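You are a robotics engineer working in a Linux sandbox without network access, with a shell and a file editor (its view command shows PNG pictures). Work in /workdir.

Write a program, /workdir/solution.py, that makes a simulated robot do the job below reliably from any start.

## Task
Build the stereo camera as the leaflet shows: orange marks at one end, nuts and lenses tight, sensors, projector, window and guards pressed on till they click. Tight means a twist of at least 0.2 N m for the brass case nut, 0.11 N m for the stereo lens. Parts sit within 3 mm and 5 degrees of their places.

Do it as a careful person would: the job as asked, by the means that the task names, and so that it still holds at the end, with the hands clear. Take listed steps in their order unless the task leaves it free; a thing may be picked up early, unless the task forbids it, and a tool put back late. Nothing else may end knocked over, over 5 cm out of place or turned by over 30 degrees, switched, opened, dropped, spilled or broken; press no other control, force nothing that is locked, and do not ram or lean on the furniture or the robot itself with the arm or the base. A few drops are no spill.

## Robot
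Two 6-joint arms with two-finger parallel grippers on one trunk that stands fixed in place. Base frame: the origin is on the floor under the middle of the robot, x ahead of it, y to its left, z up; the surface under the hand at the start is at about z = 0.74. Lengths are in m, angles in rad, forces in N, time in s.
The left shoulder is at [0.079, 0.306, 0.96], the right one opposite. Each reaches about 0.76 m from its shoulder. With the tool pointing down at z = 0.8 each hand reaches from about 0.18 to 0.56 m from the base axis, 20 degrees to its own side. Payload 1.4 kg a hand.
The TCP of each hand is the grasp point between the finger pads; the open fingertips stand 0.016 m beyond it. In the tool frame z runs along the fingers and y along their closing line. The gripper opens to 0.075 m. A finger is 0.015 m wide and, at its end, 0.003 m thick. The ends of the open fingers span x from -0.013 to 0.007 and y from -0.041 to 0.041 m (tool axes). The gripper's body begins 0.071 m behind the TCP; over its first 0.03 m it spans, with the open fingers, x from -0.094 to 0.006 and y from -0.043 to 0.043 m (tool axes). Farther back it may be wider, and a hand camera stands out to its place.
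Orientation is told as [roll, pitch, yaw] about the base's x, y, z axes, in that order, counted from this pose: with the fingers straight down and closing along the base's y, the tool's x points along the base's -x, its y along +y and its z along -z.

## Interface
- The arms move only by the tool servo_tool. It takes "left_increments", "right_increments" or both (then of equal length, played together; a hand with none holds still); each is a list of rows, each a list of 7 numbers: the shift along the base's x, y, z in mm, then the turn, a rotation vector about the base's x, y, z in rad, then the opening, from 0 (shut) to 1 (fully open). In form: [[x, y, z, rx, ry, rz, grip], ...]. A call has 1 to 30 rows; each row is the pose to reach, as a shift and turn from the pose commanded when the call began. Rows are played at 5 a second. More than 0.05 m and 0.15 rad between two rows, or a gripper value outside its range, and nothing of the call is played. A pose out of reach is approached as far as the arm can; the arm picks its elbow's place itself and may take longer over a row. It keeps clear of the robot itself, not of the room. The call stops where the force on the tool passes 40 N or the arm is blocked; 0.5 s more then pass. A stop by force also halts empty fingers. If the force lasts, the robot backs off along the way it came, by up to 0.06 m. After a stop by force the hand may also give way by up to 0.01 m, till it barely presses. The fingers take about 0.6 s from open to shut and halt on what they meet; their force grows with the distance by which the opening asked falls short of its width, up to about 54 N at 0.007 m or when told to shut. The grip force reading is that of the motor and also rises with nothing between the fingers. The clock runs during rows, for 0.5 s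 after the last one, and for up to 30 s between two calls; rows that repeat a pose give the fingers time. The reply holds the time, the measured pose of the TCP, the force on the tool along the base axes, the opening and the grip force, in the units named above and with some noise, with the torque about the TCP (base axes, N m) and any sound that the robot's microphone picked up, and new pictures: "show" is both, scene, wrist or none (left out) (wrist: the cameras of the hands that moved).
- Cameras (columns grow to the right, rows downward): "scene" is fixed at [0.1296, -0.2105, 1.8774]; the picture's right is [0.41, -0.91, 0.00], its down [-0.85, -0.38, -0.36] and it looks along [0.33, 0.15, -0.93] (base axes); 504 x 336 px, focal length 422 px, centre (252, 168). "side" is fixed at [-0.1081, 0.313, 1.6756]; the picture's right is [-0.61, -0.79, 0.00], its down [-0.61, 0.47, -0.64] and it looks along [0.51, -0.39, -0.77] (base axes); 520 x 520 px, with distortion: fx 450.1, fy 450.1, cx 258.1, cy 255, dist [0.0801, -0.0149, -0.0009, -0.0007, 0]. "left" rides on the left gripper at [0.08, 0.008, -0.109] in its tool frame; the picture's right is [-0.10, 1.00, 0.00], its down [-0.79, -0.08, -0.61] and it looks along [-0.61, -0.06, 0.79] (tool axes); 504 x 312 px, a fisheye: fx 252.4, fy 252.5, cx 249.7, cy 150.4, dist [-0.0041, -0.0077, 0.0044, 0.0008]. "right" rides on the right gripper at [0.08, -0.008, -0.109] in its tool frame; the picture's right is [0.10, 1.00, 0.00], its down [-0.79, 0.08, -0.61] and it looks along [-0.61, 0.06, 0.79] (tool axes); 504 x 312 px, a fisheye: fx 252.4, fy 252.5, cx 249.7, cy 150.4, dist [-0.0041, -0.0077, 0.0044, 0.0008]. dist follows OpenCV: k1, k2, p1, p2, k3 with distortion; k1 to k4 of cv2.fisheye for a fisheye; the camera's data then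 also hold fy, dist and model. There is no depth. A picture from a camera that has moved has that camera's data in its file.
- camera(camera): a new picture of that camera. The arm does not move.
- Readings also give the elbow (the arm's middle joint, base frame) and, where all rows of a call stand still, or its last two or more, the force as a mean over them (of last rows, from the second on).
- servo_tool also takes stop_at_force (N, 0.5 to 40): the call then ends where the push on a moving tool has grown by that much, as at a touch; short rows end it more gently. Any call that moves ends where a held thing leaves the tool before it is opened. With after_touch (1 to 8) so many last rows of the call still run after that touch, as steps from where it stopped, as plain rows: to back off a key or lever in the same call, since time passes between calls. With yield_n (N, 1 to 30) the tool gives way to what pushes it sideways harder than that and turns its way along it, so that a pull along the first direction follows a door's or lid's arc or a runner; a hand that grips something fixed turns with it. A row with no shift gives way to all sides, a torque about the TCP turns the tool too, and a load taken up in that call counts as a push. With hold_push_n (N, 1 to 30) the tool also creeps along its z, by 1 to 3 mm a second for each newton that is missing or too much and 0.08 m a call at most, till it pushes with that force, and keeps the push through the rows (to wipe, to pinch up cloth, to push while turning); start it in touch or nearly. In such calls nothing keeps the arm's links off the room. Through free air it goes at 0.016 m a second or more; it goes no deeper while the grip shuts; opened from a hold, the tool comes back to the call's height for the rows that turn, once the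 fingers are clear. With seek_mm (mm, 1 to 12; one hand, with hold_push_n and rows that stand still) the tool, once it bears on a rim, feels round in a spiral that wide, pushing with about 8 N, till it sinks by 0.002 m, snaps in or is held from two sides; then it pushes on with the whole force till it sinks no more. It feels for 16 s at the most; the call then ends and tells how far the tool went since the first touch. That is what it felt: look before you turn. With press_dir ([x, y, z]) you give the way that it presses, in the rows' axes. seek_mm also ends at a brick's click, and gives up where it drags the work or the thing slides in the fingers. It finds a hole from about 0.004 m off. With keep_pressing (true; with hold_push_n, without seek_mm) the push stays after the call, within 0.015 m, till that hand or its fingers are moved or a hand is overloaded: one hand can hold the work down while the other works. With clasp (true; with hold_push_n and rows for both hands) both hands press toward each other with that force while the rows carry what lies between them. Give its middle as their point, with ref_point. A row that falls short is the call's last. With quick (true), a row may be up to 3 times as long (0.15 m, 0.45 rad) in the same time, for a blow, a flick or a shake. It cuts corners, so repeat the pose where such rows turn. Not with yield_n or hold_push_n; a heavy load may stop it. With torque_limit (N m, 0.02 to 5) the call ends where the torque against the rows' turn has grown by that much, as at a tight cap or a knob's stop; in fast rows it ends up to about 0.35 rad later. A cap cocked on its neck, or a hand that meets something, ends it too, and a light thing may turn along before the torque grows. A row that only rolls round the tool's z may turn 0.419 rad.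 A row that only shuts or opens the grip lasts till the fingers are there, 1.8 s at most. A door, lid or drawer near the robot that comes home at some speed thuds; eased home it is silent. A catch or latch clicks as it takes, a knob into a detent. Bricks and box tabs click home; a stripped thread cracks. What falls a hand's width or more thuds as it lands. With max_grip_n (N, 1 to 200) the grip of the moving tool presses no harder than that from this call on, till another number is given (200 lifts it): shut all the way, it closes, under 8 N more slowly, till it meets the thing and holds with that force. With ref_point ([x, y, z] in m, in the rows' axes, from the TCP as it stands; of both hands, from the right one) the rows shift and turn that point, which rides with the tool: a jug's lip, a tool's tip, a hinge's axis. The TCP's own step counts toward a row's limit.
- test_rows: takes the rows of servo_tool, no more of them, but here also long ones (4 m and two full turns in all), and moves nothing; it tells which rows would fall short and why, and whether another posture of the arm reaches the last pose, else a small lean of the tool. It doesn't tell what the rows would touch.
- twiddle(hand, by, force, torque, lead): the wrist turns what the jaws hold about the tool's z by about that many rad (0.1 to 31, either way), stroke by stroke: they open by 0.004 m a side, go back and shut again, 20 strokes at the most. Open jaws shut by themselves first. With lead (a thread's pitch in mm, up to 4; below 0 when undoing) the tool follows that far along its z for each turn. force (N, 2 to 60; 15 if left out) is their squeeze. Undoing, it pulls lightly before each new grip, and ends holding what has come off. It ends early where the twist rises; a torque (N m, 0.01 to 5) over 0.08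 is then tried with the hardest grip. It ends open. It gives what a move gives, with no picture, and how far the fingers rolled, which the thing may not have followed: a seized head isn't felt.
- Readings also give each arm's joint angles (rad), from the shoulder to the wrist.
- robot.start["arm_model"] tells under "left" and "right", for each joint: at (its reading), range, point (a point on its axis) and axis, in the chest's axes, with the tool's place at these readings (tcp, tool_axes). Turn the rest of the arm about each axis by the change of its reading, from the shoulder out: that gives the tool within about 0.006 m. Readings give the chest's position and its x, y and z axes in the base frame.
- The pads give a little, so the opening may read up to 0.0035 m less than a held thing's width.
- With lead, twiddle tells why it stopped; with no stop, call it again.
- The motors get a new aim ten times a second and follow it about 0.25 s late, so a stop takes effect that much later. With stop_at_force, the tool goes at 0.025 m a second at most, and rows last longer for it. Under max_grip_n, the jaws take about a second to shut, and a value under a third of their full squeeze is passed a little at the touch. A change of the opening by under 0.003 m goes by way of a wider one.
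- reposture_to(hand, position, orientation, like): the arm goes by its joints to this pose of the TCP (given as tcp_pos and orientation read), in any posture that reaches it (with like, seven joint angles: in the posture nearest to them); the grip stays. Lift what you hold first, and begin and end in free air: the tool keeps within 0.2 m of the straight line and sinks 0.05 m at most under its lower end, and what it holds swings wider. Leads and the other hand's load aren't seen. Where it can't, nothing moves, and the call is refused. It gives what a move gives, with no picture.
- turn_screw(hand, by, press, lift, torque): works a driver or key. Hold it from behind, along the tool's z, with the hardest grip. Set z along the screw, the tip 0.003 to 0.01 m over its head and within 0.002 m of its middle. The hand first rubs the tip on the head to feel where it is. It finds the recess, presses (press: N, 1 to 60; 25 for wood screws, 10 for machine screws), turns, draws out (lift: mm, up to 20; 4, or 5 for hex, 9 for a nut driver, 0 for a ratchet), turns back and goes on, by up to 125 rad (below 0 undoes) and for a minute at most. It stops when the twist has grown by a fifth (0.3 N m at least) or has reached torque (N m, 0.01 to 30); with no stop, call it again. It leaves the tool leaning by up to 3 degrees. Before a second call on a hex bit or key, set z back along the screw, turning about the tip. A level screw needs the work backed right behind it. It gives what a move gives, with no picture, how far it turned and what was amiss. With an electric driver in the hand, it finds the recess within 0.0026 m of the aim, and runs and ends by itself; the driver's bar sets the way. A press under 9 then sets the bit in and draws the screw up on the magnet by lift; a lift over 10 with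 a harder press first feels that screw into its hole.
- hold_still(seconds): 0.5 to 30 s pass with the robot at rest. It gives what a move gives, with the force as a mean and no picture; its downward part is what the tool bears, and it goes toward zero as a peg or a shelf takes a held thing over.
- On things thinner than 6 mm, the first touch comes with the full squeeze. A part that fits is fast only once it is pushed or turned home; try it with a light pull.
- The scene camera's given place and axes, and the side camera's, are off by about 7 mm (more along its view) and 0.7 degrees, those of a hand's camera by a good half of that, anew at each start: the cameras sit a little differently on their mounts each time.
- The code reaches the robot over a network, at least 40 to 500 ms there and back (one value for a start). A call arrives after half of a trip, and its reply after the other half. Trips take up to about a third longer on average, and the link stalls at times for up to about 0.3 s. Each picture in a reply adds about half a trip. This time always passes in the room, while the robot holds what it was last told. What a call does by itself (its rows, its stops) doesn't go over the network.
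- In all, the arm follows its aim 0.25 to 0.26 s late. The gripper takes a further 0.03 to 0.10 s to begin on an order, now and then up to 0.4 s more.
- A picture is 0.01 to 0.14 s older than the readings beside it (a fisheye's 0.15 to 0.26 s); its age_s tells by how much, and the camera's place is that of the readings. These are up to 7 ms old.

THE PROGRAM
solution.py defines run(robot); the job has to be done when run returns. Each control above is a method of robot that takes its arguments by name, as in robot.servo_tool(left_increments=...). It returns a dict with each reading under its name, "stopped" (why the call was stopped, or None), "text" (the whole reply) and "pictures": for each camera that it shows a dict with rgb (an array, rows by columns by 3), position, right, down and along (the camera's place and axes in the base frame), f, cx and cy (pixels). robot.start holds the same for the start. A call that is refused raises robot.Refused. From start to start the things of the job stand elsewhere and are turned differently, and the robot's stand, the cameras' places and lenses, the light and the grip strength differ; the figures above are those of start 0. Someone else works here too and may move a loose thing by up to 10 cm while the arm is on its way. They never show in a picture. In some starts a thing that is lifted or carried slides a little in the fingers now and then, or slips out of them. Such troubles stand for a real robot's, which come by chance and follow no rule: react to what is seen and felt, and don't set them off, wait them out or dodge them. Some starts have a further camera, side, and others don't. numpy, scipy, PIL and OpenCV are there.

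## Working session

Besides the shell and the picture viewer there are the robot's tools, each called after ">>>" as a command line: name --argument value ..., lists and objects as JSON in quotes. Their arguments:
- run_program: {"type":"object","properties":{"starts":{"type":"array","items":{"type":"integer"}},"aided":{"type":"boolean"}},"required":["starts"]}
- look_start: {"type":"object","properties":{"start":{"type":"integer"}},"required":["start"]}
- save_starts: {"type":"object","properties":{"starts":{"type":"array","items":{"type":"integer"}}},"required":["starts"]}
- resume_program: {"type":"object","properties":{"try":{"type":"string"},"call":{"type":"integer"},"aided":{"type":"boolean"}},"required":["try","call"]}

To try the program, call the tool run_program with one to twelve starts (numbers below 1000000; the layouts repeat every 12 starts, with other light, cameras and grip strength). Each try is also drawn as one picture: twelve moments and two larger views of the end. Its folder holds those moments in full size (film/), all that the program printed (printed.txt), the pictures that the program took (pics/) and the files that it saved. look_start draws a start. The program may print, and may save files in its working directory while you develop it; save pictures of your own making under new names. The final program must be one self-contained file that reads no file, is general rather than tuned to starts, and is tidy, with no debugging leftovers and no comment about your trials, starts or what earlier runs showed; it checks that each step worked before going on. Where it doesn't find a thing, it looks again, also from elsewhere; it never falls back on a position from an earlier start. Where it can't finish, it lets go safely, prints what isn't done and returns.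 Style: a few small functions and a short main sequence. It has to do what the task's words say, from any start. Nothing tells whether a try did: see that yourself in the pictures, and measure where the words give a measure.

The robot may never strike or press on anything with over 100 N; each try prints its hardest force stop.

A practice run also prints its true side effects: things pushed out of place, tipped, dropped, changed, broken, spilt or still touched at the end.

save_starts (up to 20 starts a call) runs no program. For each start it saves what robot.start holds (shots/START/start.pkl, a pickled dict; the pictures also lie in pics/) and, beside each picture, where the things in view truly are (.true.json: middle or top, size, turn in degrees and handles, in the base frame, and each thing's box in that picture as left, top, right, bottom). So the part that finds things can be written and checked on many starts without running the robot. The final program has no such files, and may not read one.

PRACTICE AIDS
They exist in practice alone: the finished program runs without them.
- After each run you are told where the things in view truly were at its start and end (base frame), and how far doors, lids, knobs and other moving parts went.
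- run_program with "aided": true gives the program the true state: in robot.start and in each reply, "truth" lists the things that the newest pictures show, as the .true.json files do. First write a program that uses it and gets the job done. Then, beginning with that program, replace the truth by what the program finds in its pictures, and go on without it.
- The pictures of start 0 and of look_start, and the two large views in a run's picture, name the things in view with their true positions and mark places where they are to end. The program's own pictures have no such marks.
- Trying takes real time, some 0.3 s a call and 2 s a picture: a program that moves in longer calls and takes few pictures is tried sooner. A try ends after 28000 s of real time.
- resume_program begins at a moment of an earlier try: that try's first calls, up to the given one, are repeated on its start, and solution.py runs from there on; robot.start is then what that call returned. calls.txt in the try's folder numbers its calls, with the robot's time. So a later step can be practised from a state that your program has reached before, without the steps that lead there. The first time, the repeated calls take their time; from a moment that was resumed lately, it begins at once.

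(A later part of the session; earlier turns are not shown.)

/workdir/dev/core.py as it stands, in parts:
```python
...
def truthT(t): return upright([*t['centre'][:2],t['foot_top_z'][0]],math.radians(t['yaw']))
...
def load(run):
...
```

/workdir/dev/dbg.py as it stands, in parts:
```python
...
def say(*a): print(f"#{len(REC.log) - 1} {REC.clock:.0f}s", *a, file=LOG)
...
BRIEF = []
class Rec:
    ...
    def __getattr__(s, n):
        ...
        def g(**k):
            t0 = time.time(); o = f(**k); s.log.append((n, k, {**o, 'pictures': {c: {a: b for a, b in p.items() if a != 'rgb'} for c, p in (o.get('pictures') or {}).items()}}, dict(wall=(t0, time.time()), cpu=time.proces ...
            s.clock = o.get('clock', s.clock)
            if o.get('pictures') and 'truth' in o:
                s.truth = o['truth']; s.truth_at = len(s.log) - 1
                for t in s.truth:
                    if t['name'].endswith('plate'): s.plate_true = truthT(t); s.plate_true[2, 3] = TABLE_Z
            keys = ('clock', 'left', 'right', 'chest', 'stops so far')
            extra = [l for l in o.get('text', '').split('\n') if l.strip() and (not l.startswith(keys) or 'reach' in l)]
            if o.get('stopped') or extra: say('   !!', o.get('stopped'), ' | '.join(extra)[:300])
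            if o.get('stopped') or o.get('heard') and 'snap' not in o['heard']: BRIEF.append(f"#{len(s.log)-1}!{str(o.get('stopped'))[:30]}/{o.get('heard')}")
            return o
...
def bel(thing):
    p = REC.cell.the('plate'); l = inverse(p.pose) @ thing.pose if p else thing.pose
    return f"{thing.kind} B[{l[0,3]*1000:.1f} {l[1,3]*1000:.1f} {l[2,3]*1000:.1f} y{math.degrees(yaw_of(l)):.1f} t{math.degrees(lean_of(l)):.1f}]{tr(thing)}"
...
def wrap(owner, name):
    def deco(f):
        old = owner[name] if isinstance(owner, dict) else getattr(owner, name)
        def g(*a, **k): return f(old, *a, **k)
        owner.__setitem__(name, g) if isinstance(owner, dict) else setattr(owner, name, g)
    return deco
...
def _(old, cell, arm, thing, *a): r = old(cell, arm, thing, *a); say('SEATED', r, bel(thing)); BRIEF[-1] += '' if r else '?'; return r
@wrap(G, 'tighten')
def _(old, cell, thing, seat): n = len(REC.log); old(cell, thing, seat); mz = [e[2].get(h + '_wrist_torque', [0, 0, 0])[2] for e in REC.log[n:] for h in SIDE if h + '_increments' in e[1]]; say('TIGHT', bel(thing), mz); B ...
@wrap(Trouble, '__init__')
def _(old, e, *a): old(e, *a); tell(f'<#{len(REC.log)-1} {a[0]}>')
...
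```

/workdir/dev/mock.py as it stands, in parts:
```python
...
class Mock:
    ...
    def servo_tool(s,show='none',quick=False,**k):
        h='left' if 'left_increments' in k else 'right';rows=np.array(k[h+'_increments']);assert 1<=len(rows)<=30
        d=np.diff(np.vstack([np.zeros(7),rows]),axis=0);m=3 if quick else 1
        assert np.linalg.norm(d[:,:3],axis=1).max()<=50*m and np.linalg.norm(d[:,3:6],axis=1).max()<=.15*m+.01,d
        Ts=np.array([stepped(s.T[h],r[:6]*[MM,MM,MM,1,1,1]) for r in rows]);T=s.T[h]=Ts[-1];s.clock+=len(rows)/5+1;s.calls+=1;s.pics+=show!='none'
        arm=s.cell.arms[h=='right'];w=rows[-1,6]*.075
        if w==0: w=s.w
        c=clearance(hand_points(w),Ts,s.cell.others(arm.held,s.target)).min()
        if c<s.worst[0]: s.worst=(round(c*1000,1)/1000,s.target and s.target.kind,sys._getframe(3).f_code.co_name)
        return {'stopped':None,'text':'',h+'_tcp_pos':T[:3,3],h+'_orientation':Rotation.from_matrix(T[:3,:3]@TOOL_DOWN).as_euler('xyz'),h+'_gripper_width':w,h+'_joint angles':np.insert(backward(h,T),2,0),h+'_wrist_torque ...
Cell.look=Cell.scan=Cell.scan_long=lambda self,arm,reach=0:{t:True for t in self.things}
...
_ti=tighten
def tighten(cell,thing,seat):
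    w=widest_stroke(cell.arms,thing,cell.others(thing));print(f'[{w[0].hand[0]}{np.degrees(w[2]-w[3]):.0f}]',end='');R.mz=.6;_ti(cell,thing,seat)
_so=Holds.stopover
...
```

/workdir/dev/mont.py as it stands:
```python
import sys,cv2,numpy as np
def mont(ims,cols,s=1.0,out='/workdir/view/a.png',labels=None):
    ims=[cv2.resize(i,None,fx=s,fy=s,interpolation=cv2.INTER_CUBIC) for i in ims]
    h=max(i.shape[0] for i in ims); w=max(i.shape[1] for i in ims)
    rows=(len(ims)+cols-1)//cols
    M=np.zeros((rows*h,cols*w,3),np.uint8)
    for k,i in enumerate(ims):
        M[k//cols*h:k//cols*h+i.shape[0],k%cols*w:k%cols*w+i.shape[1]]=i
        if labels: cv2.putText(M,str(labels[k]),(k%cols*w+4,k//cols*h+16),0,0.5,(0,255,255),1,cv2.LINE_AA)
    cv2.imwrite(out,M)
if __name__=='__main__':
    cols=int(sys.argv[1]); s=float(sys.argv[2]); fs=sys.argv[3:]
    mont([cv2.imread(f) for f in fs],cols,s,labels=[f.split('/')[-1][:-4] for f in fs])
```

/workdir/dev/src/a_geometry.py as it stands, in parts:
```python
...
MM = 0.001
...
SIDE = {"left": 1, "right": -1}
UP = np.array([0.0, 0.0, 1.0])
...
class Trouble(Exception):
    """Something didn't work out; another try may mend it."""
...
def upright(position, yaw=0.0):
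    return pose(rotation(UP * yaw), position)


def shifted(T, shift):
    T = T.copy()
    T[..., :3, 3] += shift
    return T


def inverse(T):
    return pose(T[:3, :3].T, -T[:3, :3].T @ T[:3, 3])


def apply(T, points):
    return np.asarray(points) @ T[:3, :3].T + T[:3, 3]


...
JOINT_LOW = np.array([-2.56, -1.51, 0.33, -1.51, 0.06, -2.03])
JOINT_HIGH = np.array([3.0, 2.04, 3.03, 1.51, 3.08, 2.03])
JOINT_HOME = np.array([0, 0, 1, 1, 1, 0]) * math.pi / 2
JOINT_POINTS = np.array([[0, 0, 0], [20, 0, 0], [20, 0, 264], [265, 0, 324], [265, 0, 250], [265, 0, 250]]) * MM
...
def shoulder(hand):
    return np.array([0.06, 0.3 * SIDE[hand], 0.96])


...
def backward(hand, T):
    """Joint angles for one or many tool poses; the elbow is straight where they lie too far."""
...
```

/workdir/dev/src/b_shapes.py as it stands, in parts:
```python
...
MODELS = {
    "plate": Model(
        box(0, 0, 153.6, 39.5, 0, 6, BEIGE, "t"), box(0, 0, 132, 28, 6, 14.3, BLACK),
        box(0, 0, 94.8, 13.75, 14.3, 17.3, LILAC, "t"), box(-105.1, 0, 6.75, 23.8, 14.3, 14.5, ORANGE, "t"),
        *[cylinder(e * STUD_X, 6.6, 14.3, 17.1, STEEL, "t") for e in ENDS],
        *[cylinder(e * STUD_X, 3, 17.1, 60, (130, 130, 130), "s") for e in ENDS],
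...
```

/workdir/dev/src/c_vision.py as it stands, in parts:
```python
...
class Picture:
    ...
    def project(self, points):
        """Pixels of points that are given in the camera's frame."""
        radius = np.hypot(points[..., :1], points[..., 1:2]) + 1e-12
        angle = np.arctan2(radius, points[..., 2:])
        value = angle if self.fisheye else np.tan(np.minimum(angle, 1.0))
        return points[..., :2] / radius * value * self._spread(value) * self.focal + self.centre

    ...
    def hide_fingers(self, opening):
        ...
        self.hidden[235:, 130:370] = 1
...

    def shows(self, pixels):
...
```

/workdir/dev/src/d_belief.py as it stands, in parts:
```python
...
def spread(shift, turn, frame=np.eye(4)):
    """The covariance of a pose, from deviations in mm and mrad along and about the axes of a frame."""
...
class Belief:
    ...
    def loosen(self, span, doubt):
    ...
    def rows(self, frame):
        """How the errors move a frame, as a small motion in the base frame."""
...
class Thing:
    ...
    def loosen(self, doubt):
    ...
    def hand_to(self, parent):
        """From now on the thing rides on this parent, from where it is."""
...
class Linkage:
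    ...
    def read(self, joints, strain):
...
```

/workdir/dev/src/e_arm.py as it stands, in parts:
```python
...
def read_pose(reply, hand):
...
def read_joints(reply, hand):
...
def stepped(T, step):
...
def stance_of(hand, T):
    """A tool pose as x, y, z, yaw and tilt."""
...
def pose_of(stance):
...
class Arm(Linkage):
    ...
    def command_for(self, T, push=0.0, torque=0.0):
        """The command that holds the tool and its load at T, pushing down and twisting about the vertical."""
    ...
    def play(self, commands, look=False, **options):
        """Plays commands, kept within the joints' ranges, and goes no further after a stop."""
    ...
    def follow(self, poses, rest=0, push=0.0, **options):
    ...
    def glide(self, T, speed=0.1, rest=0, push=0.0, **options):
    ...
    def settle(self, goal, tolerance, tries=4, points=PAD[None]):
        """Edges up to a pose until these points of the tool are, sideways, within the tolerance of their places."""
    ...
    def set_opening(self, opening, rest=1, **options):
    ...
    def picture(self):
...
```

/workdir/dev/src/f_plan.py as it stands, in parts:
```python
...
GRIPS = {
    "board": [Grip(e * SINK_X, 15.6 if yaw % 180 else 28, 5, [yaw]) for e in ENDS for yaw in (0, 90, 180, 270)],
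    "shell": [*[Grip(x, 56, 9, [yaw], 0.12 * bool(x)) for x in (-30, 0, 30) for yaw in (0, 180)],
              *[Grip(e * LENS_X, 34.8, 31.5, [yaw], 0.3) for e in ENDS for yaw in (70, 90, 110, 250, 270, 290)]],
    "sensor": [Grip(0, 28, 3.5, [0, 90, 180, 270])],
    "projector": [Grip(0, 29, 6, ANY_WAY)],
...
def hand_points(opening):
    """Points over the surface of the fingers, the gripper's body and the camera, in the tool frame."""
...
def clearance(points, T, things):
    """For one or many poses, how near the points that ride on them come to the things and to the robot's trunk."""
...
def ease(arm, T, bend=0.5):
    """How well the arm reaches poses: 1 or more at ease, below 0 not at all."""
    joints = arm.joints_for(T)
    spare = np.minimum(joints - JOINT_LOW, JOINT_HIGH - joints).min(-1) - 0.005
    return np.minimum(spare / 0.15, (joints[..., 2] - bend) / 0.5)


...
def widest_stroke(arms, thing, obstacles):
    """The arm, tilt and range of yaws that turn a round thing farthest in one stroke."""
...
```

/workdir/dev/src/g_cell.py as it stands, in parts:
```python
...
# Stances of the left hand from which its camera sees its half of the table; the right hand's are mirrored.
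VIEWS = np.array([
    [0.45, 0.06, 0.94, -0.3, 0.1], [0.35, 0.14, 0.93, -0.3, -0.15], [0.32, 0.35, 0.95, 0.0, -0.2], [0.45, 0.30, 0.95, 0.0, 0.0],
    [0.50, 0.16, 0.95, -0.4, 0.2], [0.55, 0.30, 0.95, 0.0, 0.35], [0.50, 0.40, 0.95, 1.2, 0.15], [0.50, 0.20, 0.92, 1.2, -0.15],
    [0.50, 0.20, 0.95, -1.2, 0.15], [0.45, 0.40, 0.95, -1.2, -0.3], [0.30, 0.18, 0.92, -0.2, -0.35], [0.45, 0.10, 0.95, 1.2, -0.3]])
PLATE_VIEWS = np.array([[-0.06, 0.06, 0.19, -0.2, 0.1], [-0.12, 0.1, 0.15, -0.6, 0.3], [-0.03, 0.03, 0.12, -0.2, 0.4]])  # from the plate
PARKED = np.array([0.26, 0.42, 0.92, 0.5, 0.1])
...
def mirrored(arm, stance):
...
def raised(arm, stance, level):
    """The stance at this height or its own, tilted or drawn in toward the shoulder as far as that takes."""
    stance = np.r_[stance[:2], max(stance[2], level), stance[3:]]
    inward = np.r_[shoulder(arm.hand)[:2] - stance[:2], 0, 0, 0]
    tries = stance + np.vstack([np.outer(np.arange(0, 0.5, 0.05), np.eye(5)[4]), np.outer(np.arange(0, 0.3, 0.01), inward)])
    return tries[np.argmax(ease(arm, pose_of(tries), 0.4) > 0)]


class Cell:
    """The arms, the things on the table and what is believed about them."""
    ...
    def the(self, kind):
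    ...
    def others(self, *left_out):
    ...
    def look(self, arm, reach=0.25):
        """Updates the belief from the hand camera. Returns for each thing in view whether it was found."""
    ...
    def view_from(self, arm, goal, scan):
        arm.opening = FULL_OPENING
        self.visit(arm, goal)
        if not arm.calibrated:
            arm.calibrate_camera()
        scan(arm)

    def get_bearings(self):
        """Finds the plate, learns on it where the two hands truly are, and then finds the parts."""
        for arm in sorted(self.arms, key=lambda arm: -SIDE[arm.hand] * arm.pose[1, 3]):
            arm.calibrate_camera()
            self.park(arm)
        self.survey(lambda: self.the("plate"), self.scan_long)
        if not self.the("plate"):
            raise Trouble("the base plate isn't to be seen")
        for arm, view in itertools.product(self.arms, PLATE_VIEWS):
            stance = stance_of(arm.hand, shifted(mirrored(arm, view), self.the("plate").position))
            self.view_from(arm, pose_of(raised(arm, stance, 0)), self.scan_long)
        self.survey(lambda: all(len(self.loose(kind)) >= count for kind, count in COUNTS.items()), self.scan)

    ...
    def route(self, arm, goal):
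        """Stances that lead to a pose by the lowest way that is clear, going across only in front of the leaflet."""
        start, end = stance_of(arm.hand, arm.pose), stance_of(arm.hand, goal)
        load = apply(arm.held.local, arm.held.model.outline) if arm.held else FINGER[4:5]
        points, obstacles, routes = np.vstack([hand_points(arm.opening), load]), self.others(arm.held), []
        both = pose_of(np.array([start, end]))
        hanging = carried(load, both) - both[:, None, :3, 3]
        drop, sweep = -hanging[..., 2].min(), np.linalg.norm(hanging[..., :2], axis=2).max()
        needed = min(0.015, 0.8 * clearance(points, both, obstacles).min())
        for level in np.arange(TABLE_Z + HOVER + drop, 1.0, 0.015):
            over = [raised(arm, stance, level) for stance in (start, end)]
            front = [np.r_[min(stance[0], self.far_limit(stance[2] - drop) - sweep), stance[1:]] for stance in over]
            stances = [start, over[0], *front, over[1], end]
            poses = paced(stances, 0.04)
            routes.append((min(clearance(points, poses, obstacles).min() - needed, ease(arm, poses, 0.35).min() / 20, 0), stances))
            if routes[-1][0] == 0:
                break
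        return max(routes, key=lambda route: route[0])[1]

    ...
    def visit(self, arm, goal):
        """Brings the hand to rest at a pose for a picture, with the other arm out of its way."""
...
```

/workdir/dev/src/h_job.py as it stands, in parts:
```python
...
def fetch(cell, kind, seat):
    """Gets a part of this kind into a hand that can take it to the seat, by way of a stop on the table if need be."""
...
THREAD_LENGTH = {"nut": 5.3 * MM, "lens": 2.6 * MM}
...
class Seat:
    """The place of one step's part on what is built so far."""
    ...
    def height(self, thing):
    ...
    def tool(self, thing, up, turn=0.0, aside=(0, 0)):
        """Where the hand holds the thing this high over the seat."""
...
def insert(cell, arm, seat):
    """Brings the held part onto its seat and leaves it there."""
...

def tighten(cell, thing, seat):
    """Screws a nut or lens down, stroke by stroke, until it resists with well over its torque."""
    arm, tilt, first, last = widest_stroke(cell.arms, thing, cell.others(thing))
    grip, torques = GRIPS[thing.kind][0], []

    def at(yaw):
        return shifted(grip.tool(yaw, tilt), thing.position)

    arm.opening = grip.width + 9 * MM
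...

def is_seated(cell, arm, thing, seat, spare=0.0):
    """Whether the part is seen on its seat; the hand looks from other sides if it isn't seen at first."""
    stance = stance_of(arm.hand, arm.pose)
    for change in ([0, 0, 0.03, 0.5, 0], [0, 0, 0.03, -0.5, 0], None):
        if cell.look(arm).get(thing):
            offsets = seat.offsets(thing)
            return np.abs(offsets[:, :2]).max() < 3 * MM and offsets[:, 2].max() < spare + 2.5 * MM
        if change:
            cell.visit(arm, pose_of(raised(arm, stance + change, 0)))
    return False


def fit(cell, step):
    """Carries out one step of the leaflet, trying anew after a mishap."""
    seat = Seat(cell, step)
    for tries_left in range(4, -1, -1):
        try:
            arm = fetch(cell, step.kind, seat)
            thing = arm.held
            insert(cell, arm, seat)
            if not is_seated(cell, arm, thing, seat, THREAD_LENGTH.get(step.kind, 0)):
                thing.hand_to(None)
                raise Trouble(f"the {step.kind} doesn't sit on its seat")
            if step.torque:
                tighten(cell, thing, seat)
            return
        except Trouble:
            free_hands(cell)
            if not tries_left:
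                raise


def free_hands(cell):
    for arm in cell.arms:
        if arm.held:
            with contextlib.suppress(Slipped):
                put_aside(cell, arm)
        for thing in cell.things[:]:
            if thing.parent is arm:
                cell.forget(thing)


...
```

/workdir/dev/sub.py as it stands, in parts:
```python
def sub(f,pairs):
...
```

```bash
cd /workdir; cat >> dev/core.py <<'E'
def commands(L):
    """per call: hand, rows as poses, reading"""
    C={h:read_pose(L[0][2],h) for h in SIDE};out={}
    for i,(n,k,o,notes) in enumerate(L):
        if n!='servo_tool': continue
        h='left' if 'left_increments' in k else 'right'
        Ts=[stepped(C[h],np.array(r[:6])*[MM,MM,MM,1,1,1]) for r in k[h+'_increments']]
        out[i]=(h,[C[h]]+Ts,read_pose(o,h))
        C[h]=read_pose(o,h) if o['stopped'] or 'out of reach' in o['text'] else Ts[-1]
    return out
E
cat > dev/t29.py <<'E'
exec(open('/workdir/dev/core.py').read())
for r in ('017_start48','017_start49','017_start50','017_start55'):
    L=pickle.load(open(f'/workdir/runs/{r}/log.pkl','rb'))
    for i,(h,Ts,R) in commands(L).items():
        j=backward(h,Ts[-1]);m=read_joints(L[i][2],h)
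        if j[2]<.6 and i<430: print(r[-2:],i,h[0],len(Ts),j,((j-m)*1000).round(),L[i][2][h+'_wrist_force'],L[i][2][h+'_wrist_torque'])
print(L[0][2]['arm_model']['left'])
E
python dev/t29.py
```

```text
48 3 l 18 [0.54 0.95 0.58 1.51 1.59 0.24] [ 1.  2. -9. 50. -3. -2.] [-8.8, 5.5, -5.1] [-0.2, -0.31, 0.02]
48 12 l 18 [0.52 0.96 0.54 1.51 1.63 0.35] [ -2.   4. -14.  60.  -2.  -4.] [-8.6, 5.1, -6.1] [-0.22, -0.38, 0.01]
48 17 r 18 [0.46 1.12 0.33 1.51 1.54 0.17] [  0.  27. -47.  29.  -4.  -5.] [-2.7, -0.4, -0.3] [0.04, -0.05, 0.01]
48 22 l 17 [ 0.31  1.1   0.33  1.51  1.55 -0.03] [  2.  52. -90. 126.   4.  -2.] [-11.4, 4.5, -3.7] [-0.22, -0.56, 0.03]
48 23 l 12 [0.02 1.08 0.33 1.35 1.55 0.08] [ -4.   9. -16.   9.  -1.   1.] [-7.9, -0.2, -2.1] [0.0, -0.05, -0.06]
48 24 l 20 [-0.23  1.08  0.33  1.51  1.67  1.03] [ -4.  50. -73. 114.  -6.  -2.] [-11.5, -2.2, -3.7] [0.14, -0.5, 0.02]
48 25 l 5 [-0.23  1.05  0.33  1.51  1.67  1.03] [ -3.  12. -42. 112.  -0.  -2.] [5.3, 1.1, -1.2] [0.13, -0.51, -0.02]
48 26 l 11 [-0.23  1.05  0.33  1.51  1.67  1.03] [  1.  35. -92.  98.  -1.   1.] [10.8, 2.2, -0.8] [0.02, -0.21, 0.01]
48 27 l 11 [-0.23  1.11  0.24  1.59  1.68  1.03] [  -4.   60. -112.  198.   -7.   -7.] [-3.2, -1.5, -2.7] [0.22, -0.93, 0.01]
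48 28 l 5 [-0.23  1.09  0.24  1.59  1.68  1.03] [ -2.  36. -85. 199.  -3.  -1.] [-0.4, 0.3, -2.6] [0.25, -1.01, 0.01]
48 29 l 11 [-0.23  1.09  0.24  1.59  1.68  1.03] [  -2.   69. -149.  183.    1.   -3.] [5.7, 2.1, 0.0] [0.15, -0.61, -0.03]
48 30 l 14 [-0.23  1.13  0.24  1.65  1.68  1.03] [ -27.   84. -170.  240.  -87.  -21.] [7.3, 3.9, -0.9] [0.1, -0.74, -0.09]
48 31 l 5 [-0.2   1.06  0.33  1.51  1.76  1.05] [   0.   92. -192.   56.    1.   -1.] [5.0, 1.8, 0.2] [0.08, -0.52, -0.03]
48 32 l 11 [-0.2   1.06  0.33  1.51  1.76  1.05] [  -3.  100. -218.   55.   -1.    2.] [-3.9, -1.0, -3.8] [0.11, -0.47, -0.02]
49 3 l 18 [0.54 0.95 0.58 1.51 1.59 0.24] [  1.  11. -25.  63.  -7.  -7.] [-9.5, 6.6, -5.5] [-0.21, -0.35, 0.05]
49 8 r 20 [0.7  1.06 0.41 1.41 1.71 0.48] [  2.  31. -59.  34.   3.  -5.] [-2.5, -1.6, -0.5] [0.03, -0.03, -0.02]
49 12 l 18 [0.54 0.98 0.52 1.5  1.58 0.28] [  3.   1. -22.  69.  -2.  -4.] [-9.7, 6.5, -6.1] [-0.23, -0.4, 0.02]
49 312 r 30 [ 0.42  1.13  0.6   1.27  1.02 -1.45] [  1.  17. -28.  19.  -6.  -9.] [-4.5, -0.7, -0.7] [-0.04, 0.01, -0.01]
49 425 l 18 [0.53 0.94 0.59 1.47 1.58 0.28] [ 4. -9.  8. 26.  0. -5.] [-7.7, 5.6, -5.2] [-0.14, -0.22, 0.02]
50 3 l 18 [0.54 0.95 0.58 1.51 1.59 0.24] [ 4.  3. -7. -1. -2. -1.] [10.6, -6.1, 3.2] [0.08, 0.07, 0.02]
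50 4 l 11 [0.81 1.01 0.54 1.5  1.66 0.55] [ 6.  6. -2.  3.  6. 12.] [1.6, -0.9, 1.0] [-0.01, 0.02, -0.06]
50 12 l 19 [0.5  1.14 0.33 1.51 1.58 0.23] [ -1. -48.  21. -29.  -4.  -7.] [5.6, -3.5, -1.8] [0.09, 0.11, 0.01]
50 13 l 5 [0.5  1.11 0.33 1.51 1.58 0.23] [ -2. -29.  53. -28.  -2.  -1.] [2.0, -1.2, -0.5] [0.03, 0.06, -0.02]
50 14 l 11 [0.5  1.11 0.33 1.51 1.58 0.23] [  0.  26. -51.  26.   0.   3.] [-0.7, -0.2, 0.1] [0.04, 0.03, 0.05]
50 15 l 9 [0.5  1.18 0.24 1.56 1.58 0.24] [  0.  18. -78.  36.  -2.  -1.] [5.1, -4.1, -0.3] [0.1, 0.13, 0.03]
50 16 l 5 [0.5  1.16 0.24 1.56 1.58 0.24] [ -4.  30. -66.  28.   0.  -1.] [2.4, -0.3, -1.4] [-0.01, 0.07, -0.08]
50 17 l 11 [0.5  1.16 0.24 1.56 1.58 0.24] [   0.   53. -118.   57.    2.   -0.] [5.0, -2.9, 0.8] [0.04, 0.09, 0.03]
50 18 l 9 [0.5  1.18 0.24 1.55 1.58 0.23] [ -2.  12. -78.  33.  -3.  -2.] [5.3, -3.9, -1.6] [0.08, 0.05, 0.03]
50 19 l 5 [0.5  1.15 0.24 1.55 1.58 0.23] [  1.  36. -86.  44.  -0.  -1.] [-3.2, 1.4, -1.3] [0.01, -0.04, 0.02]
50 20 l 11 [0.5  1.15 0.24 1.55 1.58 0.23] [ -2.  42. -75.  42.  -2.   2.] [-0.6, 0.6, -0.3] [-0.06, 0.0, 0.01]
55 3 l 18 [0.54 0.95 0.58 1.51 1.59 0.24] [ 1. -2. 13. -4. -6. -6.] [-3.8, 2.4, -1.1] [0.01, 0.0, -0.01]
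55 8 r 19 [0.57 1.   0.54 1.27 1.69 0.34] [  2.  12. -36.  17.   2.  -3.] [-11.0, -7.7, -4.2] [0.05, -0.05, -0.01]
55 10 r 11 [0.59 1.09 0.59 0.97 1.73 0.4 ] [  0.   2. -19.   6.   3.   2.] [-9.1, -6.7, -2.2] [0.01, 0.0, 0.05]
55 12 l 18 [0.52 1.12 0.33 1.51 1.57 0.21] [  2.  17. -41.  33.  -3.  -1.] [-4.3, 3.3, -1.8] [-0.04, -0.14, 0.03]
55 13 l 5 [0.52 1.09 0.33 1.51 1.57 0.21] [  2.   8. -36.  24.  -1.  -1.] [3.8, -0.6, 0.0] [-0.02, -0.03, 0.01]
55 14 l 11 [0.52 1.09 0.33 1.51 1.57 0.21] [ -0.  13. -29.  34.  -0.  -0.] [-0.8, 0.8, -1.2] [-0.06, -0.1, 0.03]
55 15 l 8 [0.53 1.13 0.3  1.55 1.57 0.21] [ 1.  5. -8. 61. -4. -1.] [-0.7, -0.8, -0.4] [-0.16, -0.31, 0.01]
55 16 l 5 [0.53 1.11 0.29 1.55 1.57 0.21] [ -1. -11.   1.  60.  -3.  -1.] [1.9, 0.1, -1.4] [-0.16, -0.28, -0.01]
55 17 l 11 [0.53 1.11 0.29 1.55 1.57 0.21] [ -1.  19. -51.  68.  -3.  -1.] [1.7, -0.5, -0.2] [-0.16, -0.18, 0.01]
55 18 l 8 [0.53 1.13 0.3  1.56 1.57 0.21] [ -2.  20. -30.  81.  -4.  -2.] [-1.6, 0.8, -1.8] [-0.2, -0.4, 0.03]
55 19 l 5 [0.53 1.11 0.28 1.58 1.57 0.21] [ -2.  46. -88.  95.  -2.  -1.] [-2.1, 1.8, -2.2] [-0.17, -0.29, -0.04]
55 20 l 11 [0.53 1.11 0.28 1.58 1.57 0.21] [  0.  48. -97.  93.   2.   0.] [-2.2, 1.6, -2.1] [-0.13, -0.24, 0.0]
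{'at': [-0.47944, 0.09966, 0.0, 1.79821, 1.24686, 1.58109, -0.47805], 'range': [[-2.58309, 3.01942], [-1.53589, 2.05949], [0.0, 0.0], [0.03491, 3.05433], [-1.53589, 1.53589], [0.03491, 3.10669], [-2.05949, 2.05949]], 'point': [[0.06, 0.3, -0.0409], [0.0778, 0.3092, 0.0], [0.0778, 0.3092, 0.0], [0.101, 0.3213, 0.2627], [0.324, 0.4372, 0.2408], [0.3588, 0.4554, 0.1667], [0.3235, 0.4374, 0.1315]], 'axis': [[0.0, 0.0, -1.0], [-0.4613, 0.8872, 0.0], [0.0, 0.0, 0.0], [-0.4613, 0.8872, 0.0], [-0.4613, 0.8872, 0.0], [0.8872, 0.4613, -0.003], [0.0074, -0.0078, 0.9999]], 'slides': [False, False, False, False, False, False, False], 'tcp': [0.2786, 0.4384, 0.0009], 'tool_axes': [[-1.0, -0.0015, 0.0074], [-0.0014, 1.0, 0.0078], [-0.0074, 0.0078, -0.9999]]}
```

```bash
cd /workdir; cat dev/t27.py; echo ------; cat dev/t28.py; echo -----; cat dev/t26.py
```

```text
exec(open('/workdir/dev/t11.py').read().split("if __name__")[0])
ims=[];step=.0028
xs=np.arange(1.0,0.1,-step);ys=np.arange(.72,-.72,-step)
G=np.stack([*np.meshgrid(xs,ys,indexing='ij'),np.full((len(xs),len(ys)),.74)],-1)
for s in range(12):
    st=pickle.load(open(f'shots/{s+12}/start.pkl','rb'));d=st['pictures']['scene'];p=Picture(d,None)
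    px=p.project(apply(inverse(camT(d)),G)).astype(np.float32);im=cv2.remap(d['rgb'][...,::-1].copy(),px,None,cv2.INTER_LINEAR)
    f=lambda x,y:(int((.72-y)/step),int((1.0-x)/step))
    x,y=PL[s]
    for dx in (.15,.2,.25): cv2.line(im,f(x+dx,y+.2),f(x+dx,y-.2),(0,0,255),1)
    for yy in (-.5,.5): cv2.line(im,f(.25,yy),f(.75,yy),(255,0,0),1)
    for xx in (.25,.75): cv2.line(im,f(xx,-.5),f(xx,.5),(255,0,0),1)
    ims.append(im)
mont(ims,3,labels=list(range(12)))
------
exec(open('/workdir/dev/t11.py').read().split("if __name__")[0])
class R: start=pickle.load(open(f'shots/0/start.pkl','rb'))
cell=Cell(R);arm=cell.arms[0];p=arm.picture();p.hide_fingers(0.004);rng=np.random.default_rng(0)
N=800
small=np.c_[rng.uniform(.2,.75,N),rng.uniform(-.03,.58,N)]
longs=np.c_[rng.uniform(.4,.74,N),rng.uniform(-.03,.48,N),rng.uniform(-np.pi,np.pi,N)]
SP=np.array([[x,y,z] for x in(-.015,.015) for y in(-.015,.015) for z in(0,.03)]);LP=np.array([[x,y,.025] for x in np.linspace(-.1,.125,10) for y in(-.02,.02)])
def vis(C,P,lim):
    l=apply(inverse(C),P.reshape(-1,3));d=P.reshape(-1,3)-C[:3,3];n=np.linalg.norm(d,axis=1)
    return (p.shows(p.project(l))&(d[:,2]/n<lim)&(n<.47)).reshape(P.shape[:-1])
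S=np.c_[small,np.full(N,.74)][:,None]+SP;Lq=np.array([apply(upright([x,y,.74],a),LP) for x,y,a in longs])
C={}
for v in itertools.product(np.arange(.25,.56,.05),(.0,.1,.2,.3,.4),(.92,.95,.98),(-.8,-.4,0,.4,.8),(-.3,-.15,0,.15,.3,.45)):
    T=pose_of(np.array(v))
    if ease(arm,T,.4)<=.2 or clearance(hand_points(.075),T,[])<.02: continue
    Cm=T@arm.camera.local;a=vis(Cm,S,-.68).all(1);b=vis(Cm,Lq,-.58);C[v]=np.r_[a,(b.mean(1)>.8)&b[:,:2].all(1)]
print(len(C))
def val(sel): return (1-.12**sum(C[v]*1 for v in sel)).sum()
for n in (4,6,8):
    sel=[]
    for i in range(n): sel.append(max(C,key=lambda v:val(sel+[v])))
    for it in range(2):
        for i in range(n): sel[i]=max(C,key=lambda v:val(sel[:i]+sel[i+1:]+[v]))
    s=sum(C[v]*1 for v in sel).reshape(2,N);print(np.array(sel),(s>0).mean(1),(s>1).mean(1))
-----
exec(open('/workdir/dev/core.py').read())
import time
log=[]
_c=TableView.confirm
def confirm(self,g):
    m=_c(self,g);log.append(dict(s=s,h=h,k=k,kind=g.kind,q=g.quality,ok=m is not None,score=m.score if m else 0,pos=g.pose[:3,3]));return m
TableView.confirm=confirm
for s in map(int,sys.argv[1:]):
    L=load(f'016_start{s}');t0=time.time()
    class R: start=L[0][2]
    cell=Cell(R);T={}
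    for e in L:
        for t in e[2].get('truth',[]):
            if t['name'].split()[-1] in MODELS: T[t['name'],round(t['centre'][0],2),round(t['centre'][1],2)]=t
    ev=[]
    for arm in cell.arms: arm.calibrate_camera()
    for order in ((4,3,5),(6,0,1,2)):
      for arm in cell.arms:
        h=arm.hand;ks=[k for k,e in enumerate(L) if h in (e[2].get('pictures') or {})]
        for i in order:
            k=ks[i]
            if k: arm.command=Tof(L[k][2],h)
            arm.take(L[k][2]);before=set(cell.things);f=cell.scan(arm)
            ev.append(f"{h[0]}{k}:"+' '.join('+'+t.kind[:3] for t in cell.things if t not in before)+' '+' '.join('-'+t.kind[:3] for t in before if t not in cell.things))
    P=cell.loose('plate');tp=[truthT(t) for t in T.values() if 'plate' in t['name']][0];A=tp@inverse(P[0].pose) if P else np.eye(4)
    out=[];left=list(T.values())
    for t in cell.things:
        c=[u for u in left if u['name'].endswith(t.kind)];p=apply(A,t.position)
        u=min(c,key=lambda u:np.linalg.norm(u['centre'][:2]-p[:2])) if c else None
        d=np.linalg.norm(u['centre'][:2]-p[:2]) if c else 9
        if d<.03: left.remove(u);out.append(f'{t.kind[:3]}{d*1000:.0f}')
        else: out.append(f'FALSE {t.kind} {p[:2]}')
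    print(s,round(time.time()-t0),'plate off',(A[:3,3]*1000).round(),' '.join(out),'MISSING',[(u['name'],u['centre'][:2]) for u in left]);print('   ',' '.join(ev),flush=True)
pickle.dump(log,open(f'/tmp/scan{sys.argv[1]}.pkl','wb'))
```

```bash
cd /workdir; python - <<'E'
exec(open('dev/sub.py').read())
sub('a_geometry.py',[("JOINT_HOME =","JOINT_MARGIN = np.array([0.1, 0.1, 0, 0.16, 0.1, 0.1])  # by this much a joint may meet its end before it reads so\nJOINT_HOME =")])
sub('f_plan.py',[("spare = np.minimum(joints - JOINT_LOW, JOINT_HIGH - joints).min(-1) - 0.005\n    return np.minimum(spare / 0.15,","spare = (np.minimum(joints - JOINT_LOW, JOINT_HIGH - joints) - JOINT_MARGIN).min(-1)\n    return np.minimum(spare / 0.1,")])
E
cat > dev/t28.py <<'E'
exec(open('/workdir/dev/core.py').read())
class R: start=pickle.load(open(f'shots/0/start.pkl','rb'))
cell=Cell(R);arm=cell.arms[0];p=arm.picture();p.hide_fingers(0.075);rng=np.random.default_rng(0)
N=800
small=np.c_[rng.uniform(.2,.75,N),rng.uniform(-.03,.58,N)]
longs=np.c_[rng.uniform(.4,.74,N),rng.uniform(-.03,.48,N),rng.uniform(-np.pi,np.pi,N)]
SP=np.array([[x,y,z] for x in(-.015,.015) for y in(-.015,.015) for z in(0,.03)]);LP=np.array([[x,y,.025] for x in np.linspace(-.1,.125,10) for y in(-.02,.02)])
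def vis(C,P,lim):
    l=apply(inverse(C),P.reshape(-1,3));d=P.reshape(-1,3)-C[:3,3];n=np.linalg.norm(d,axis=1)
    return (p.shows(p.project(l))&(d[:,2]/n<lim)&(n<.47)).reshape(P.shape[:-1])
S=np.c_[small,np.full(N,.74)][:,None]+SP;Lq=np.array([apply(upright([x,y,.74],a),LP) for x,y,a in longs])
C={}
def cov(v):
    Cm=pose_of(np.array(v))@arm.camera.local;a=vis(Cm,S,-.66).all(1);b=vis(Cm,Lq,-.58);return np.r_[a,(b.mean(1)>.8)&b[:,:2].all(1)]
for v in itertools.product(np.arange(.25,.56,.05),(.0,.07,.14,.2,.3,.4),(.89,.92,.95,.98),(-1.2,-.8,-.4,0,.4,.8,1.2),(-.3,-.15,0,.1,.2,.3,.45)):
    T=pose_of(np.array(v))
    if ease(arm,T,.45)<=.4 or clearance(hand_points(.075),T,[])<.02 or v[0]>.52 and v[2]<.9: continue
    C[v]=cov(v)
print(len(C))
def val(sel): return (1-.2**sum(C[v]*1 for v in sel)).sum()
sel=[]
for g in range(3):
    for i in range(4): sel.append(max(C,key=lambda v:val(sel+[v])))
    for it in range(2):
        for i in range(4*g,4*g+4): sel[i]=max(C,key=lambda v:val(sel[:i]+sel[i+1:]+[v]))
    s=sum(C[v]*1 for v in sel).reshape(2,N);print(np.array(sel[-4:]).tolist(),(s>0).mean(1),(s>1).mean(1))
for n in (4,8,12):
    s=sum(cov(v)*1 for v in VIEWS[:n]).reshape(2,N);print('old',(s>0).mean(1),(s>1).mean(1))
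print([round(float(ease(arm,pose_of(v))),1) for v in VIEWS])
E
python dev/t28.py
```

```text
3857
[[0.44999999999999996, 0.2, 0.95, -0.4, 0.1], [0.39999999999999997, 0.4, 0.95, -1.2, -0.15], [0.44999999999999996, 0.14, 0.92, 1.2, -0.3], [0.49999999999999994, 0.3, 0.95, 0.8, 0.2]] [0.76 0.7 ] [0.29 0.17]
[[0.35, 0.3, 0.95, 0.0, 0.0], [0.49999999999999994, 0.2, 0.95, -0.4, 0.2], [0.35, 0.4, 0.92, 0.8, -0.15], [0.5499999999999999, 0.4, 0.98, 0.8, 0.45]] [0.92 0.89] [0.63 0.5 ]
[[0.44999999999999996, 0.2, 0.92, 1.2, -0.15], [0.44999999999999996, 0.07, 0.92, 1.2, -0.3], [0.5499999999999999, 0.3, 0.98, 0.8, 0.45], [0.44999999999999996, 0.4, 0.92, -1.2, -0.15]] [0.95 0.95] [0.81 0.73]
old [0.69 0.5 ] [0.28 0.18]
old [0.9  0.85] [0.63 0.47]
old [0.99 0.93] [0.85 0.65]
[-1.6, -0.3, -0.5, -0.7, 0.1, 0.8, -0.9, -0.9, -0.9, -0.8, -0.8, -0.4]
```

```bash
cd /workdir; python - <<'E'
s=open('dev/t28.py').read()
s=s.replace("small=np.c_[rng.uniform(.2,.75,N),rng.uniform(-.03,.58,N)]","small=np.c_[rng.uniform(.41,.58,N)+rng.uniform(-.23,.2,N),rng.uniform(0,.58,N)]")
s=s.replace("rng.uniform(-.03,.48,N)","rng.uniform(0,.48,N)")
s=s.replace("""    Cm=pose_of(np.array(v))@arm.camera.local;a=vis(Cm,S,-.66).all(1);b=vis(Cm,Lq,-.58);return np.r_[a,(b.mean(1)>.8)&b[:,:2].all(1)]""",
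"""    Cm=pose_of(np.array(v))@arm.camera.local;r=0
    for m in ([1,1,1],[1,-1,1]):
        a=vis(Cm,S*m,-.66).all(1);b=vis(Cm,Lq*m,-.58);r=r+np.r_[a,(b.mean(1)>.8)&b[:,:2].all(1)]
    return r""")
s=s.replace("(1-.2**sum(C[v]*1 for v in sel)).sum()","(1-.12**sum(C[v]*1 for v in sel))@np.repeat([3,1],N)").replace("(.0,.07,.14,.2,.3,.4),(.89,","(.07,.14,.2,.3,.4),(.86,.89,").replace("print(np.array(sel[-4:]).tolist()","print(np.array(sel[-4:]).round(2).tolist()").replace("v[0]>.52 and v[2]<.9","v[0]>.52 or v[2]<.88 and v[0]>.36")
s+="\nprint(small[sum(C[v] for v in sel)[:N]==0].round(2).tolist())"
open('dev/t28.py','w').write(s)
E
python dev/t28.py
```

```text
4014
[[0.4, 0.3, 0.95, 0.0, 0.0], [0.5, 0.2, 0.95, -0.4, 0.2], [0.4, 0.4, 0.95, -1.2, -0.15], [0.45, 0.14, 0.92, 1.2, -0.15]] [0.85 0.75] [0.48 0.21]
[[0.5, 0.3, 0.95, 0.8, 0.2], [0.5, 0.4, 0.98, 0.8, 0.3], [0.4, 0.3, 0.95, 0.8, 0.0], [0.25, 0.3, 0.95, 0.0, -0.15]] [0.97 0.91] [0.85 0.58]
[[0.45, 0.07, 0.92, 1.2, -0.3], [0.5, 0.3, 0.95, -0.8, 0.2], [0.45, 0.4, 0.92, -1.2, -0.15], [0.5, 0.14, 0.95, -1.2, 0.3]] [0.98 0.96] [0.93 0.82]
old [0.77 0.52] [0.45 0.23]
old [0.95 0.89] [0.82 0.58]
old [0.99 0.95] [0.92 0.73]
[-1.6, -0.3, -0.5, -0.7, 0.1, 0.8, -0.9, -0.9, -0.9, -0.8, -0.8, -0.4]
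[[0.75, 0.27], [0.74, 0.14], [0.75, 0.44], [0.72, 0.54], [0.75, 0.05], [0.72, 0.49], [0.74, 0.02], [0.74, 0.2], [0.72, 0.55], [0.73, 0.54], [0.72, 0.52], [0.74, 0.11], [0.75, 0.21], [0.74, 0.13], [0.74, 0.17], [0.72, 0.43]]
```

```bash
cd /workdir; python - <<'E'
exec(open('dev/sub.py').read())
s=open('dev/src/g_cell.py').read()
a=s.index("VIEWS = np.array(["); b=s.index("PLATE_VIEWS")
s=s[:a]+'''VIEWS = np.array([
    [0.50, 0.20, 0.95, -0.4, 0.2], [0.45, 0.14, 0.92, 1.2, -0.15], [0.40, 0.30, 0.95, 0.0, 0.0], [0.40, 0.40, 0.95, -1.2, -0.15],
    [0.25, 0.30, 0.95, 0.0, -0.15], [0.40, 0.30, 0.95, 0.8, 0.0], [0.50, 0.30, 0.95, 0.8, 0.2], [0.50, 0.40, 0.98, 0.8, 0.3],
    [0.45, 0.07, 0.92, 1.2, -0.3], [0.50, 0.14, 0.95, -1.2, 0.3], [0.50, 0.30, 0.95, -0.8, 0.2], [0.45, 0.40, 0.92, -1.2, -0.15]])
'''+s[b:]
open('dev/src/g_cell.py','w').write(s)
sub('g_cell.py',[
("return tries[np.argmax(ease(arm, pose_of(tries), 0.4) > 0)]","return tries[np.argmax(ease(arm, pose_of(tries), 0.42) > 0)]"),
("        self.visit(arm, goal)\n        if not arm.calibrated","        self.visit(arm, pose_of(raised(arm, stance_of(arm.hand, goal), 0)))\n        if not arm.calibrated"),
('''            stance = stance_of(arm.hand, shifted(mirrored(arm, view), self.the("plate").position))
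            self.view_from(arm, pose_of(raised(arm, stance, 0)), self.scan_long)
''','''            self.view_from(arm, shifted(mirrored(arm, view), self.the("plate").position), self.scan_long)
'''),
("min(clearance(points, poses, obstacles).min() - needed, ease(arm, poses, 0.35).min() / 20, 0)","min(clearance(points, poses, obstacles).min() - needed, (ease(arm, poses, 0.5).min() + 0.3) / 20, 0)"),
])
s=open('dev/src/h_job.py').read()
a=s.index("def tighten("); b=s.index("def is_seated")
s=s[:a]+'''def screw_down(cell, thing, torque):
    """Turns a nut or lens, stroke by stroke, until it resists with this torque. Returns how far the hand turned it."""
    arm, tilt, first, last = widest_stroke(cell.arms, thing, cell.others(thing))
    grip, turned = GRIPS[thing.kind][0], 0.0

    def at(yaw):
        return shifted(grip.tool(yaw, tilt), thing.position)

    arm.opening = grip.width + 9 * MM
    cell.visit(arm, shifted(at(first), UP * 0.04))
    cell.look(arm)
    arm.glide(at(first), rest=3, look=True)
    while turned < 60:
        cell.look(arm)
        arm.settle(lambda: at(first), 3 * MM, 2)
        arm.set_opening(0, 1, max_grip_n=50 if thing.kind == "nut" else 35)
        yaws = np.linspace(first, last, 1 + math.ceil((first - last) / 0.135))
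        if abs(arm.width + MM - grip.width) < 4 * MM:
            arm.follow(map(at, yaws[1:]), push=3 if turned < 5 else 1.5, rest=1, torque_limit=torque)
        turned += first - stance_of(arm.hand, arm.pose)[3]
        thing.loosen(spread([0.1, 0.1, 1], 1))
        slipped = abs(arm.width + MM - grip.width) > 4 * MM
        if slipped or arm.adrift:
            arm.set_opening(grip.width + 9 * MM, 2, max_grip_n=200)
            if slipped:
                raise Trouble(f"the fingers didn't hold the {thing.kind}")
            return turned
        arm.glide(arm.pose)
        arm.opening = grip.width + 9 * MM
        arm.play([arm.command] + [arm.command_for(at(yaw)) for yaw in [*yaws[::-2], first, first]], quick=True, look=True, max_grip_n=200)
    raise Trouble(f"the {thing.kind} turns without getting tight")


def tighten(cell, thing, seat):
    """Screws the part down until, taken anew, it hardly yields to well over its torque."""
    for _ in range(6):
        if screw_down(cell, thing, seat.step.torque + 0.1) < 0.7 and seat.height(thing) < 1.8 * MM:
            return
    raise Trouble(f"the {thing.kind} doesn't get tight")


'''+s[b:]
a=s.index("def fit("); b=s.index("def free_hands")
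s=s[:a]+'''def place_part(cell, seat):
    arm = fetch(cell, seat.step.kind, seat)
    thing = arm.held
    insert(cell, arm, seat)
    if not is_seated(cell, arm, thing, seat, THREAD_LENGTH.get(thing.kind, 0)):
        thing.hand_to(None)
        raise Trouble(f"the {thing.kind} doesn't sit on its seat")
    return thing


def persist(cell, action, *arguments):
    """Does something, and begins it anew with empty hands after a mishap."""
    for tries_left in range(4, -1, -1):
        try:
            return action(cell, *arguments)
        except Trouble:
            free_hands(cell)
            if not tries_left:
                raise


def fit(cell, step):
    """Carries out one step of the leaflet."""
    seat = Seat(cell, step)
    thing = persist(cell, place_part, seat)
    if step.torque:
        persist(cell, tighten, thing, seat)


'''+s[b:]
open('dev/src/h_job.py','w').write(s)
sub('/workdir/dev/dbg.py',[("""@wrap(G, 'tighten')
def _(old, cell, thing, seat): n = len(REC.log); old(cell, thing, seat); mz = [e[2].get(h + '_wrist_torque', [0, 0, 0])[2] for e in REC.log[n:] for h in SIDE if h + '_increments' in e[1]]; say('TIGHT', bel(thing), mz); BRIEF[-1] += f'T{max(mz):.2f}'
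""","""@wrap(G, 'screw_down')
def _(old, cell, thing, torque): r = old(cell, thing, torque); say('SCREWED', round(r, 2), bel(thing)); BRIEF[-1] += f' T{r:.1f}'; return r
"""),("if o.get('stopped') or o.get('heard')","if o.get('stopped') and not ('torque_limit' in k and 'torque' in o['stopped']) or o.get('heard')")])
sub('/workdir/dev/mock.py',[("R.mz=.6;_ti(cell,thing,seat)","thing.local=inverse(thing.parent.pose)@seat.pose;R.strokes=0;_ti(cell,thing,seat)"),
("        Ts=np.array([stepped","        stop=None\n        if 'torque_limit' in k:\n            s.strokes+=1\n            if s.strokes>2: rows=rows[:3];stop='torque'\n        Ts=np.array([stepped"),("{'stopped':None,","{'stopped':stop,")])
E
(python dev/mock.py 0 1 2 3 4 5  > /tmp/m1 2>&1 & python dev/mock.py 6 7 8 9 10 11 > /tmp/m2 2>&1; wait); cat /tmp/m1 /tmp/m2; dev/mk.sh
```

```text
0 15 boa:l0.8 sen:r0.8 sen:r0.6 pro:r0.6 spa:l0.9 spa:r0.9 <48 src0.7 v0.67> she:r0.7>(0.45,0.09,180) she:r0.8 nut:l0.8[l165] nut:l0.5[r165] len:r0.9[r165] len:r0.9[r165] win:r0.7 gua:r0.9 gua:r0.9
    clock 1002 calls 448 pics 243 cpu 11 worst (np.float64(0.0022), 'window', 'push_home')
1 15 boa:l0.9 sen:l0.8 sen:l0.8 pro:l0.6 spa:l0.9 spa:l0.9 she:r0.8 nut:l0.8[l165] nut:l0.8[r150] len:l0.9[l165] len:r0.9[l140] win:l0.7 gua:l0.8 gua:r0.9
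    clock 963 calls 434 pics 236 cpu 8 worst (np.float64(0.0005), 'projector', 'let_go')
2 15 boa:r0.9 sen:r0.8 sen:r0.8 pro:l0.4 spa:l0.9 spa:r0.9 she:r0.9 nut:l0.8[l165] nut:r0.8[r165] len:r0.9[r165] len:r0.9[r165] win:r0.7 gua:r0.9 gua:r0.9
    clock 965 calls 433 pics 236 cpu 10 worst (np.float64(0.0002), 'projector', 'let_go')
3 15 <312 src1.0 v0.85> boa:l1.0>(0.45,0.20,165) boa:l0.9 sen:l0.8 sen:r0.8 pro:l0.6 spa:l0.9 spa:r0.9 <506 src0.7 v0.68> she:r0.7>(0.35,-0.24,90) she:r0.9 nut:l0.8[l165] nut:l0.8[r165] len:r0.9[l165] len:r0.9[r165] win:l0.7 gua:r0.9 gua:r0.9
    clock 1035 calls 463 pics 250 cpu 15 worst (np.float64(0.0005), 'projector', 'let_go')
4 15 <178 src0.9 v0.82> boa:l0.9>(0.41,0.19,45) boa:l0.8 sen:l0.8 sen:l0.8 <350 src1.0 v0.29> pro:l0.3 spa:l0.9 spa:l0.9 she:r0.6 nut:l0.8[l165] nut:l0.8[r165] len:l0.9[l165] len:r0.9[r150] win:l0.7 gua:r0.9 gua:r0.9
    clock 997 calls 448 pics 243 cpu 13 worst (np.float64(0.0001), 'window', 'travel')
5 15 <48 src1.0 v-1.56> TROUBLE no board is to be seen TROUBLE no board is to be seen TROUBLE no board is to be seen TROUBLE no board is to be seen TROUBLE no board is to be seenStopped, as no board is to be seen. Not fitted: board, sensor, sensor, projector, spacer, spacer, shell, nut, nut, lens, lens, window, guard, guard.

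    clock 680 calls 170 pics 126 cpu 6 worst (np.float64(0.0272), None, 'travel')
6 15 boa:l0.9 sen:l0.8 sen:l0.7 <314 src1.0 v0.29> pro:l0.3 TROUBLE the left arm doesn't get where it should>(0.43,0.00,-60) <314 src1.0 v0.29> pro:r0.3 spa:l0.9 spa:l0.8 <540 src0.7 v0.69> she:r0.7>(0.49,-0.26,135) she:r0.7 nut:l0.8[l165] nut:r0.8[r165] len:r0.9[l150] len:r0.9[r165] win:r0.7 gua:r0.9 gua:r0.9
    clock 1048 calls 469 pics 253 cpu 17 worst (np.float64(0.0016), 'lens', 'travel')
7 15 <80 src0.1 v0.08> boa:l0.1 sen:l0.8 sen:l0.7 <332 src1.0 v0.22> pro:l0.2 spa:l0.9 spa:r0.9 she:r0.6 nut:l0.8[l150] nut:l0.8[r140] len:l0.9[l140] len:r0.9[r120] win:l0.7 gua:r0.8 gua:r0.9
    clock 944 calls 429 pics 233 cpu 10 worst (np.float64(-0.0015), 'window', 'travel')
8 15 <82 src1.0 v0.82> boa:r0.9>(0.55,-0.27,90) boa:r0.8 sen:r0.8 sen:r0.8 pro:l0.3 spa:l0.9 spa:r0.8 she:r0.9 nut:l0.8[l165] nut:l0.5[r165] len:r0.9[r165] len:r0.9[r165] win:r0.7 gua:r0.9 gua:r0.9
    clock 996 calls 447 pics 243 cpu 10 worst (np.float64(-0.001), 'projector', 'let_go')
9 15 boa:l0.8 sen:r0.8 sen:r0.8 pro:l0.3 spa:r0.9 spa:l0.5 she:r0.6 nut:l0.8[l165] nut:r0.8[r165] len:r0.9[r165] len:r0.9[r165] win:r0.7 gua:r0.9 gua:r0.9
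    clock 963 calls 434 pics 236 cpu 9 worst (np.float64(-0.001), 'projector', 'let_go')
10 15 <270 src1.0 v0.85> boa:l1.0>(0.34,0.14,60) boa:r0.9 sen:l0.8 sen:l0.7 pro:l0.3 spa:r0.9 spa:r0.9 she:r0.6 nut:l0.8[l165] nut:l0.8[r165] len:r0.9[r165] len:r0.9[r165] win:r0.7 gua:r0.9 gua:r0.9
    clock 1000 calls 447 pics 243 cpu 11 worst (np.float64(-0.001), 'projector', 'let_go')
11 15 <60 src0.9 v0.86> boa:l0.9>(0.51,0.33,-135) boa:l0.9 sen:l0.8 sen:l0.8 <316 src1.0 v0.29> pro:l0.3 spa:l0.9 spa:l0.9 <206 src0.7 v0.58> she:r0.6>(0.43,0.27,90) she:l0.8 nut:l0.8[l165] nut:l0.8[r165] len:r0.9[l165] len:r0.9[r150] win:r0.7 gua:r0.9 gua:r0.9
    clock 1011 calls 459 pics 250 cpu 14 worst (np.float64(0.0002), 'window', 'travel')
```

```bash
cd /workdir; python - <<'E'
exec(open('dev/core.py').read())
ims=[]
for s in range(12):
    L=pickle.load(open(f'dev/layout{s}.pkl','rb'))
    im=np.full((300,520,3),235,np.uint8);f=lambda p:(int(260-p[1]*400),int(340-p[0]*400))
    for t in L:
        k=t['name'].split()[-1];m=MODELS[k];T=truthT(t)
        for i in range(len(m.rims)):
            if i>1 and k!='plate': continue
            P=apply(T,np.c_[m.rims[i][0],np.zeros(len(m.rims[i][0]))]);cv2.fillConvexPoly(im,cv2.convexHull(np.array([f(p) for p in P])),m.colour[i][::-1].tolist())
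        if k=='plate': cv2.line(im,f([T[0,3]+.115,T[1,3]+.32]),f([T[0,3]+.115,T[1,3]-.32]),(0,0,255));cv2.line(im,f([T[0,3]-.26,.6]),f([T[0,3]-.26,-.6]),(0,0,0))
    for h in SIDE: cv2.circle(im,f(shoulder(h)),int(.6*400),(200,150,150))
    ims.append(im)
mont(ims,3,labels=list(range(12)))
E
```

```text
(no output)
```

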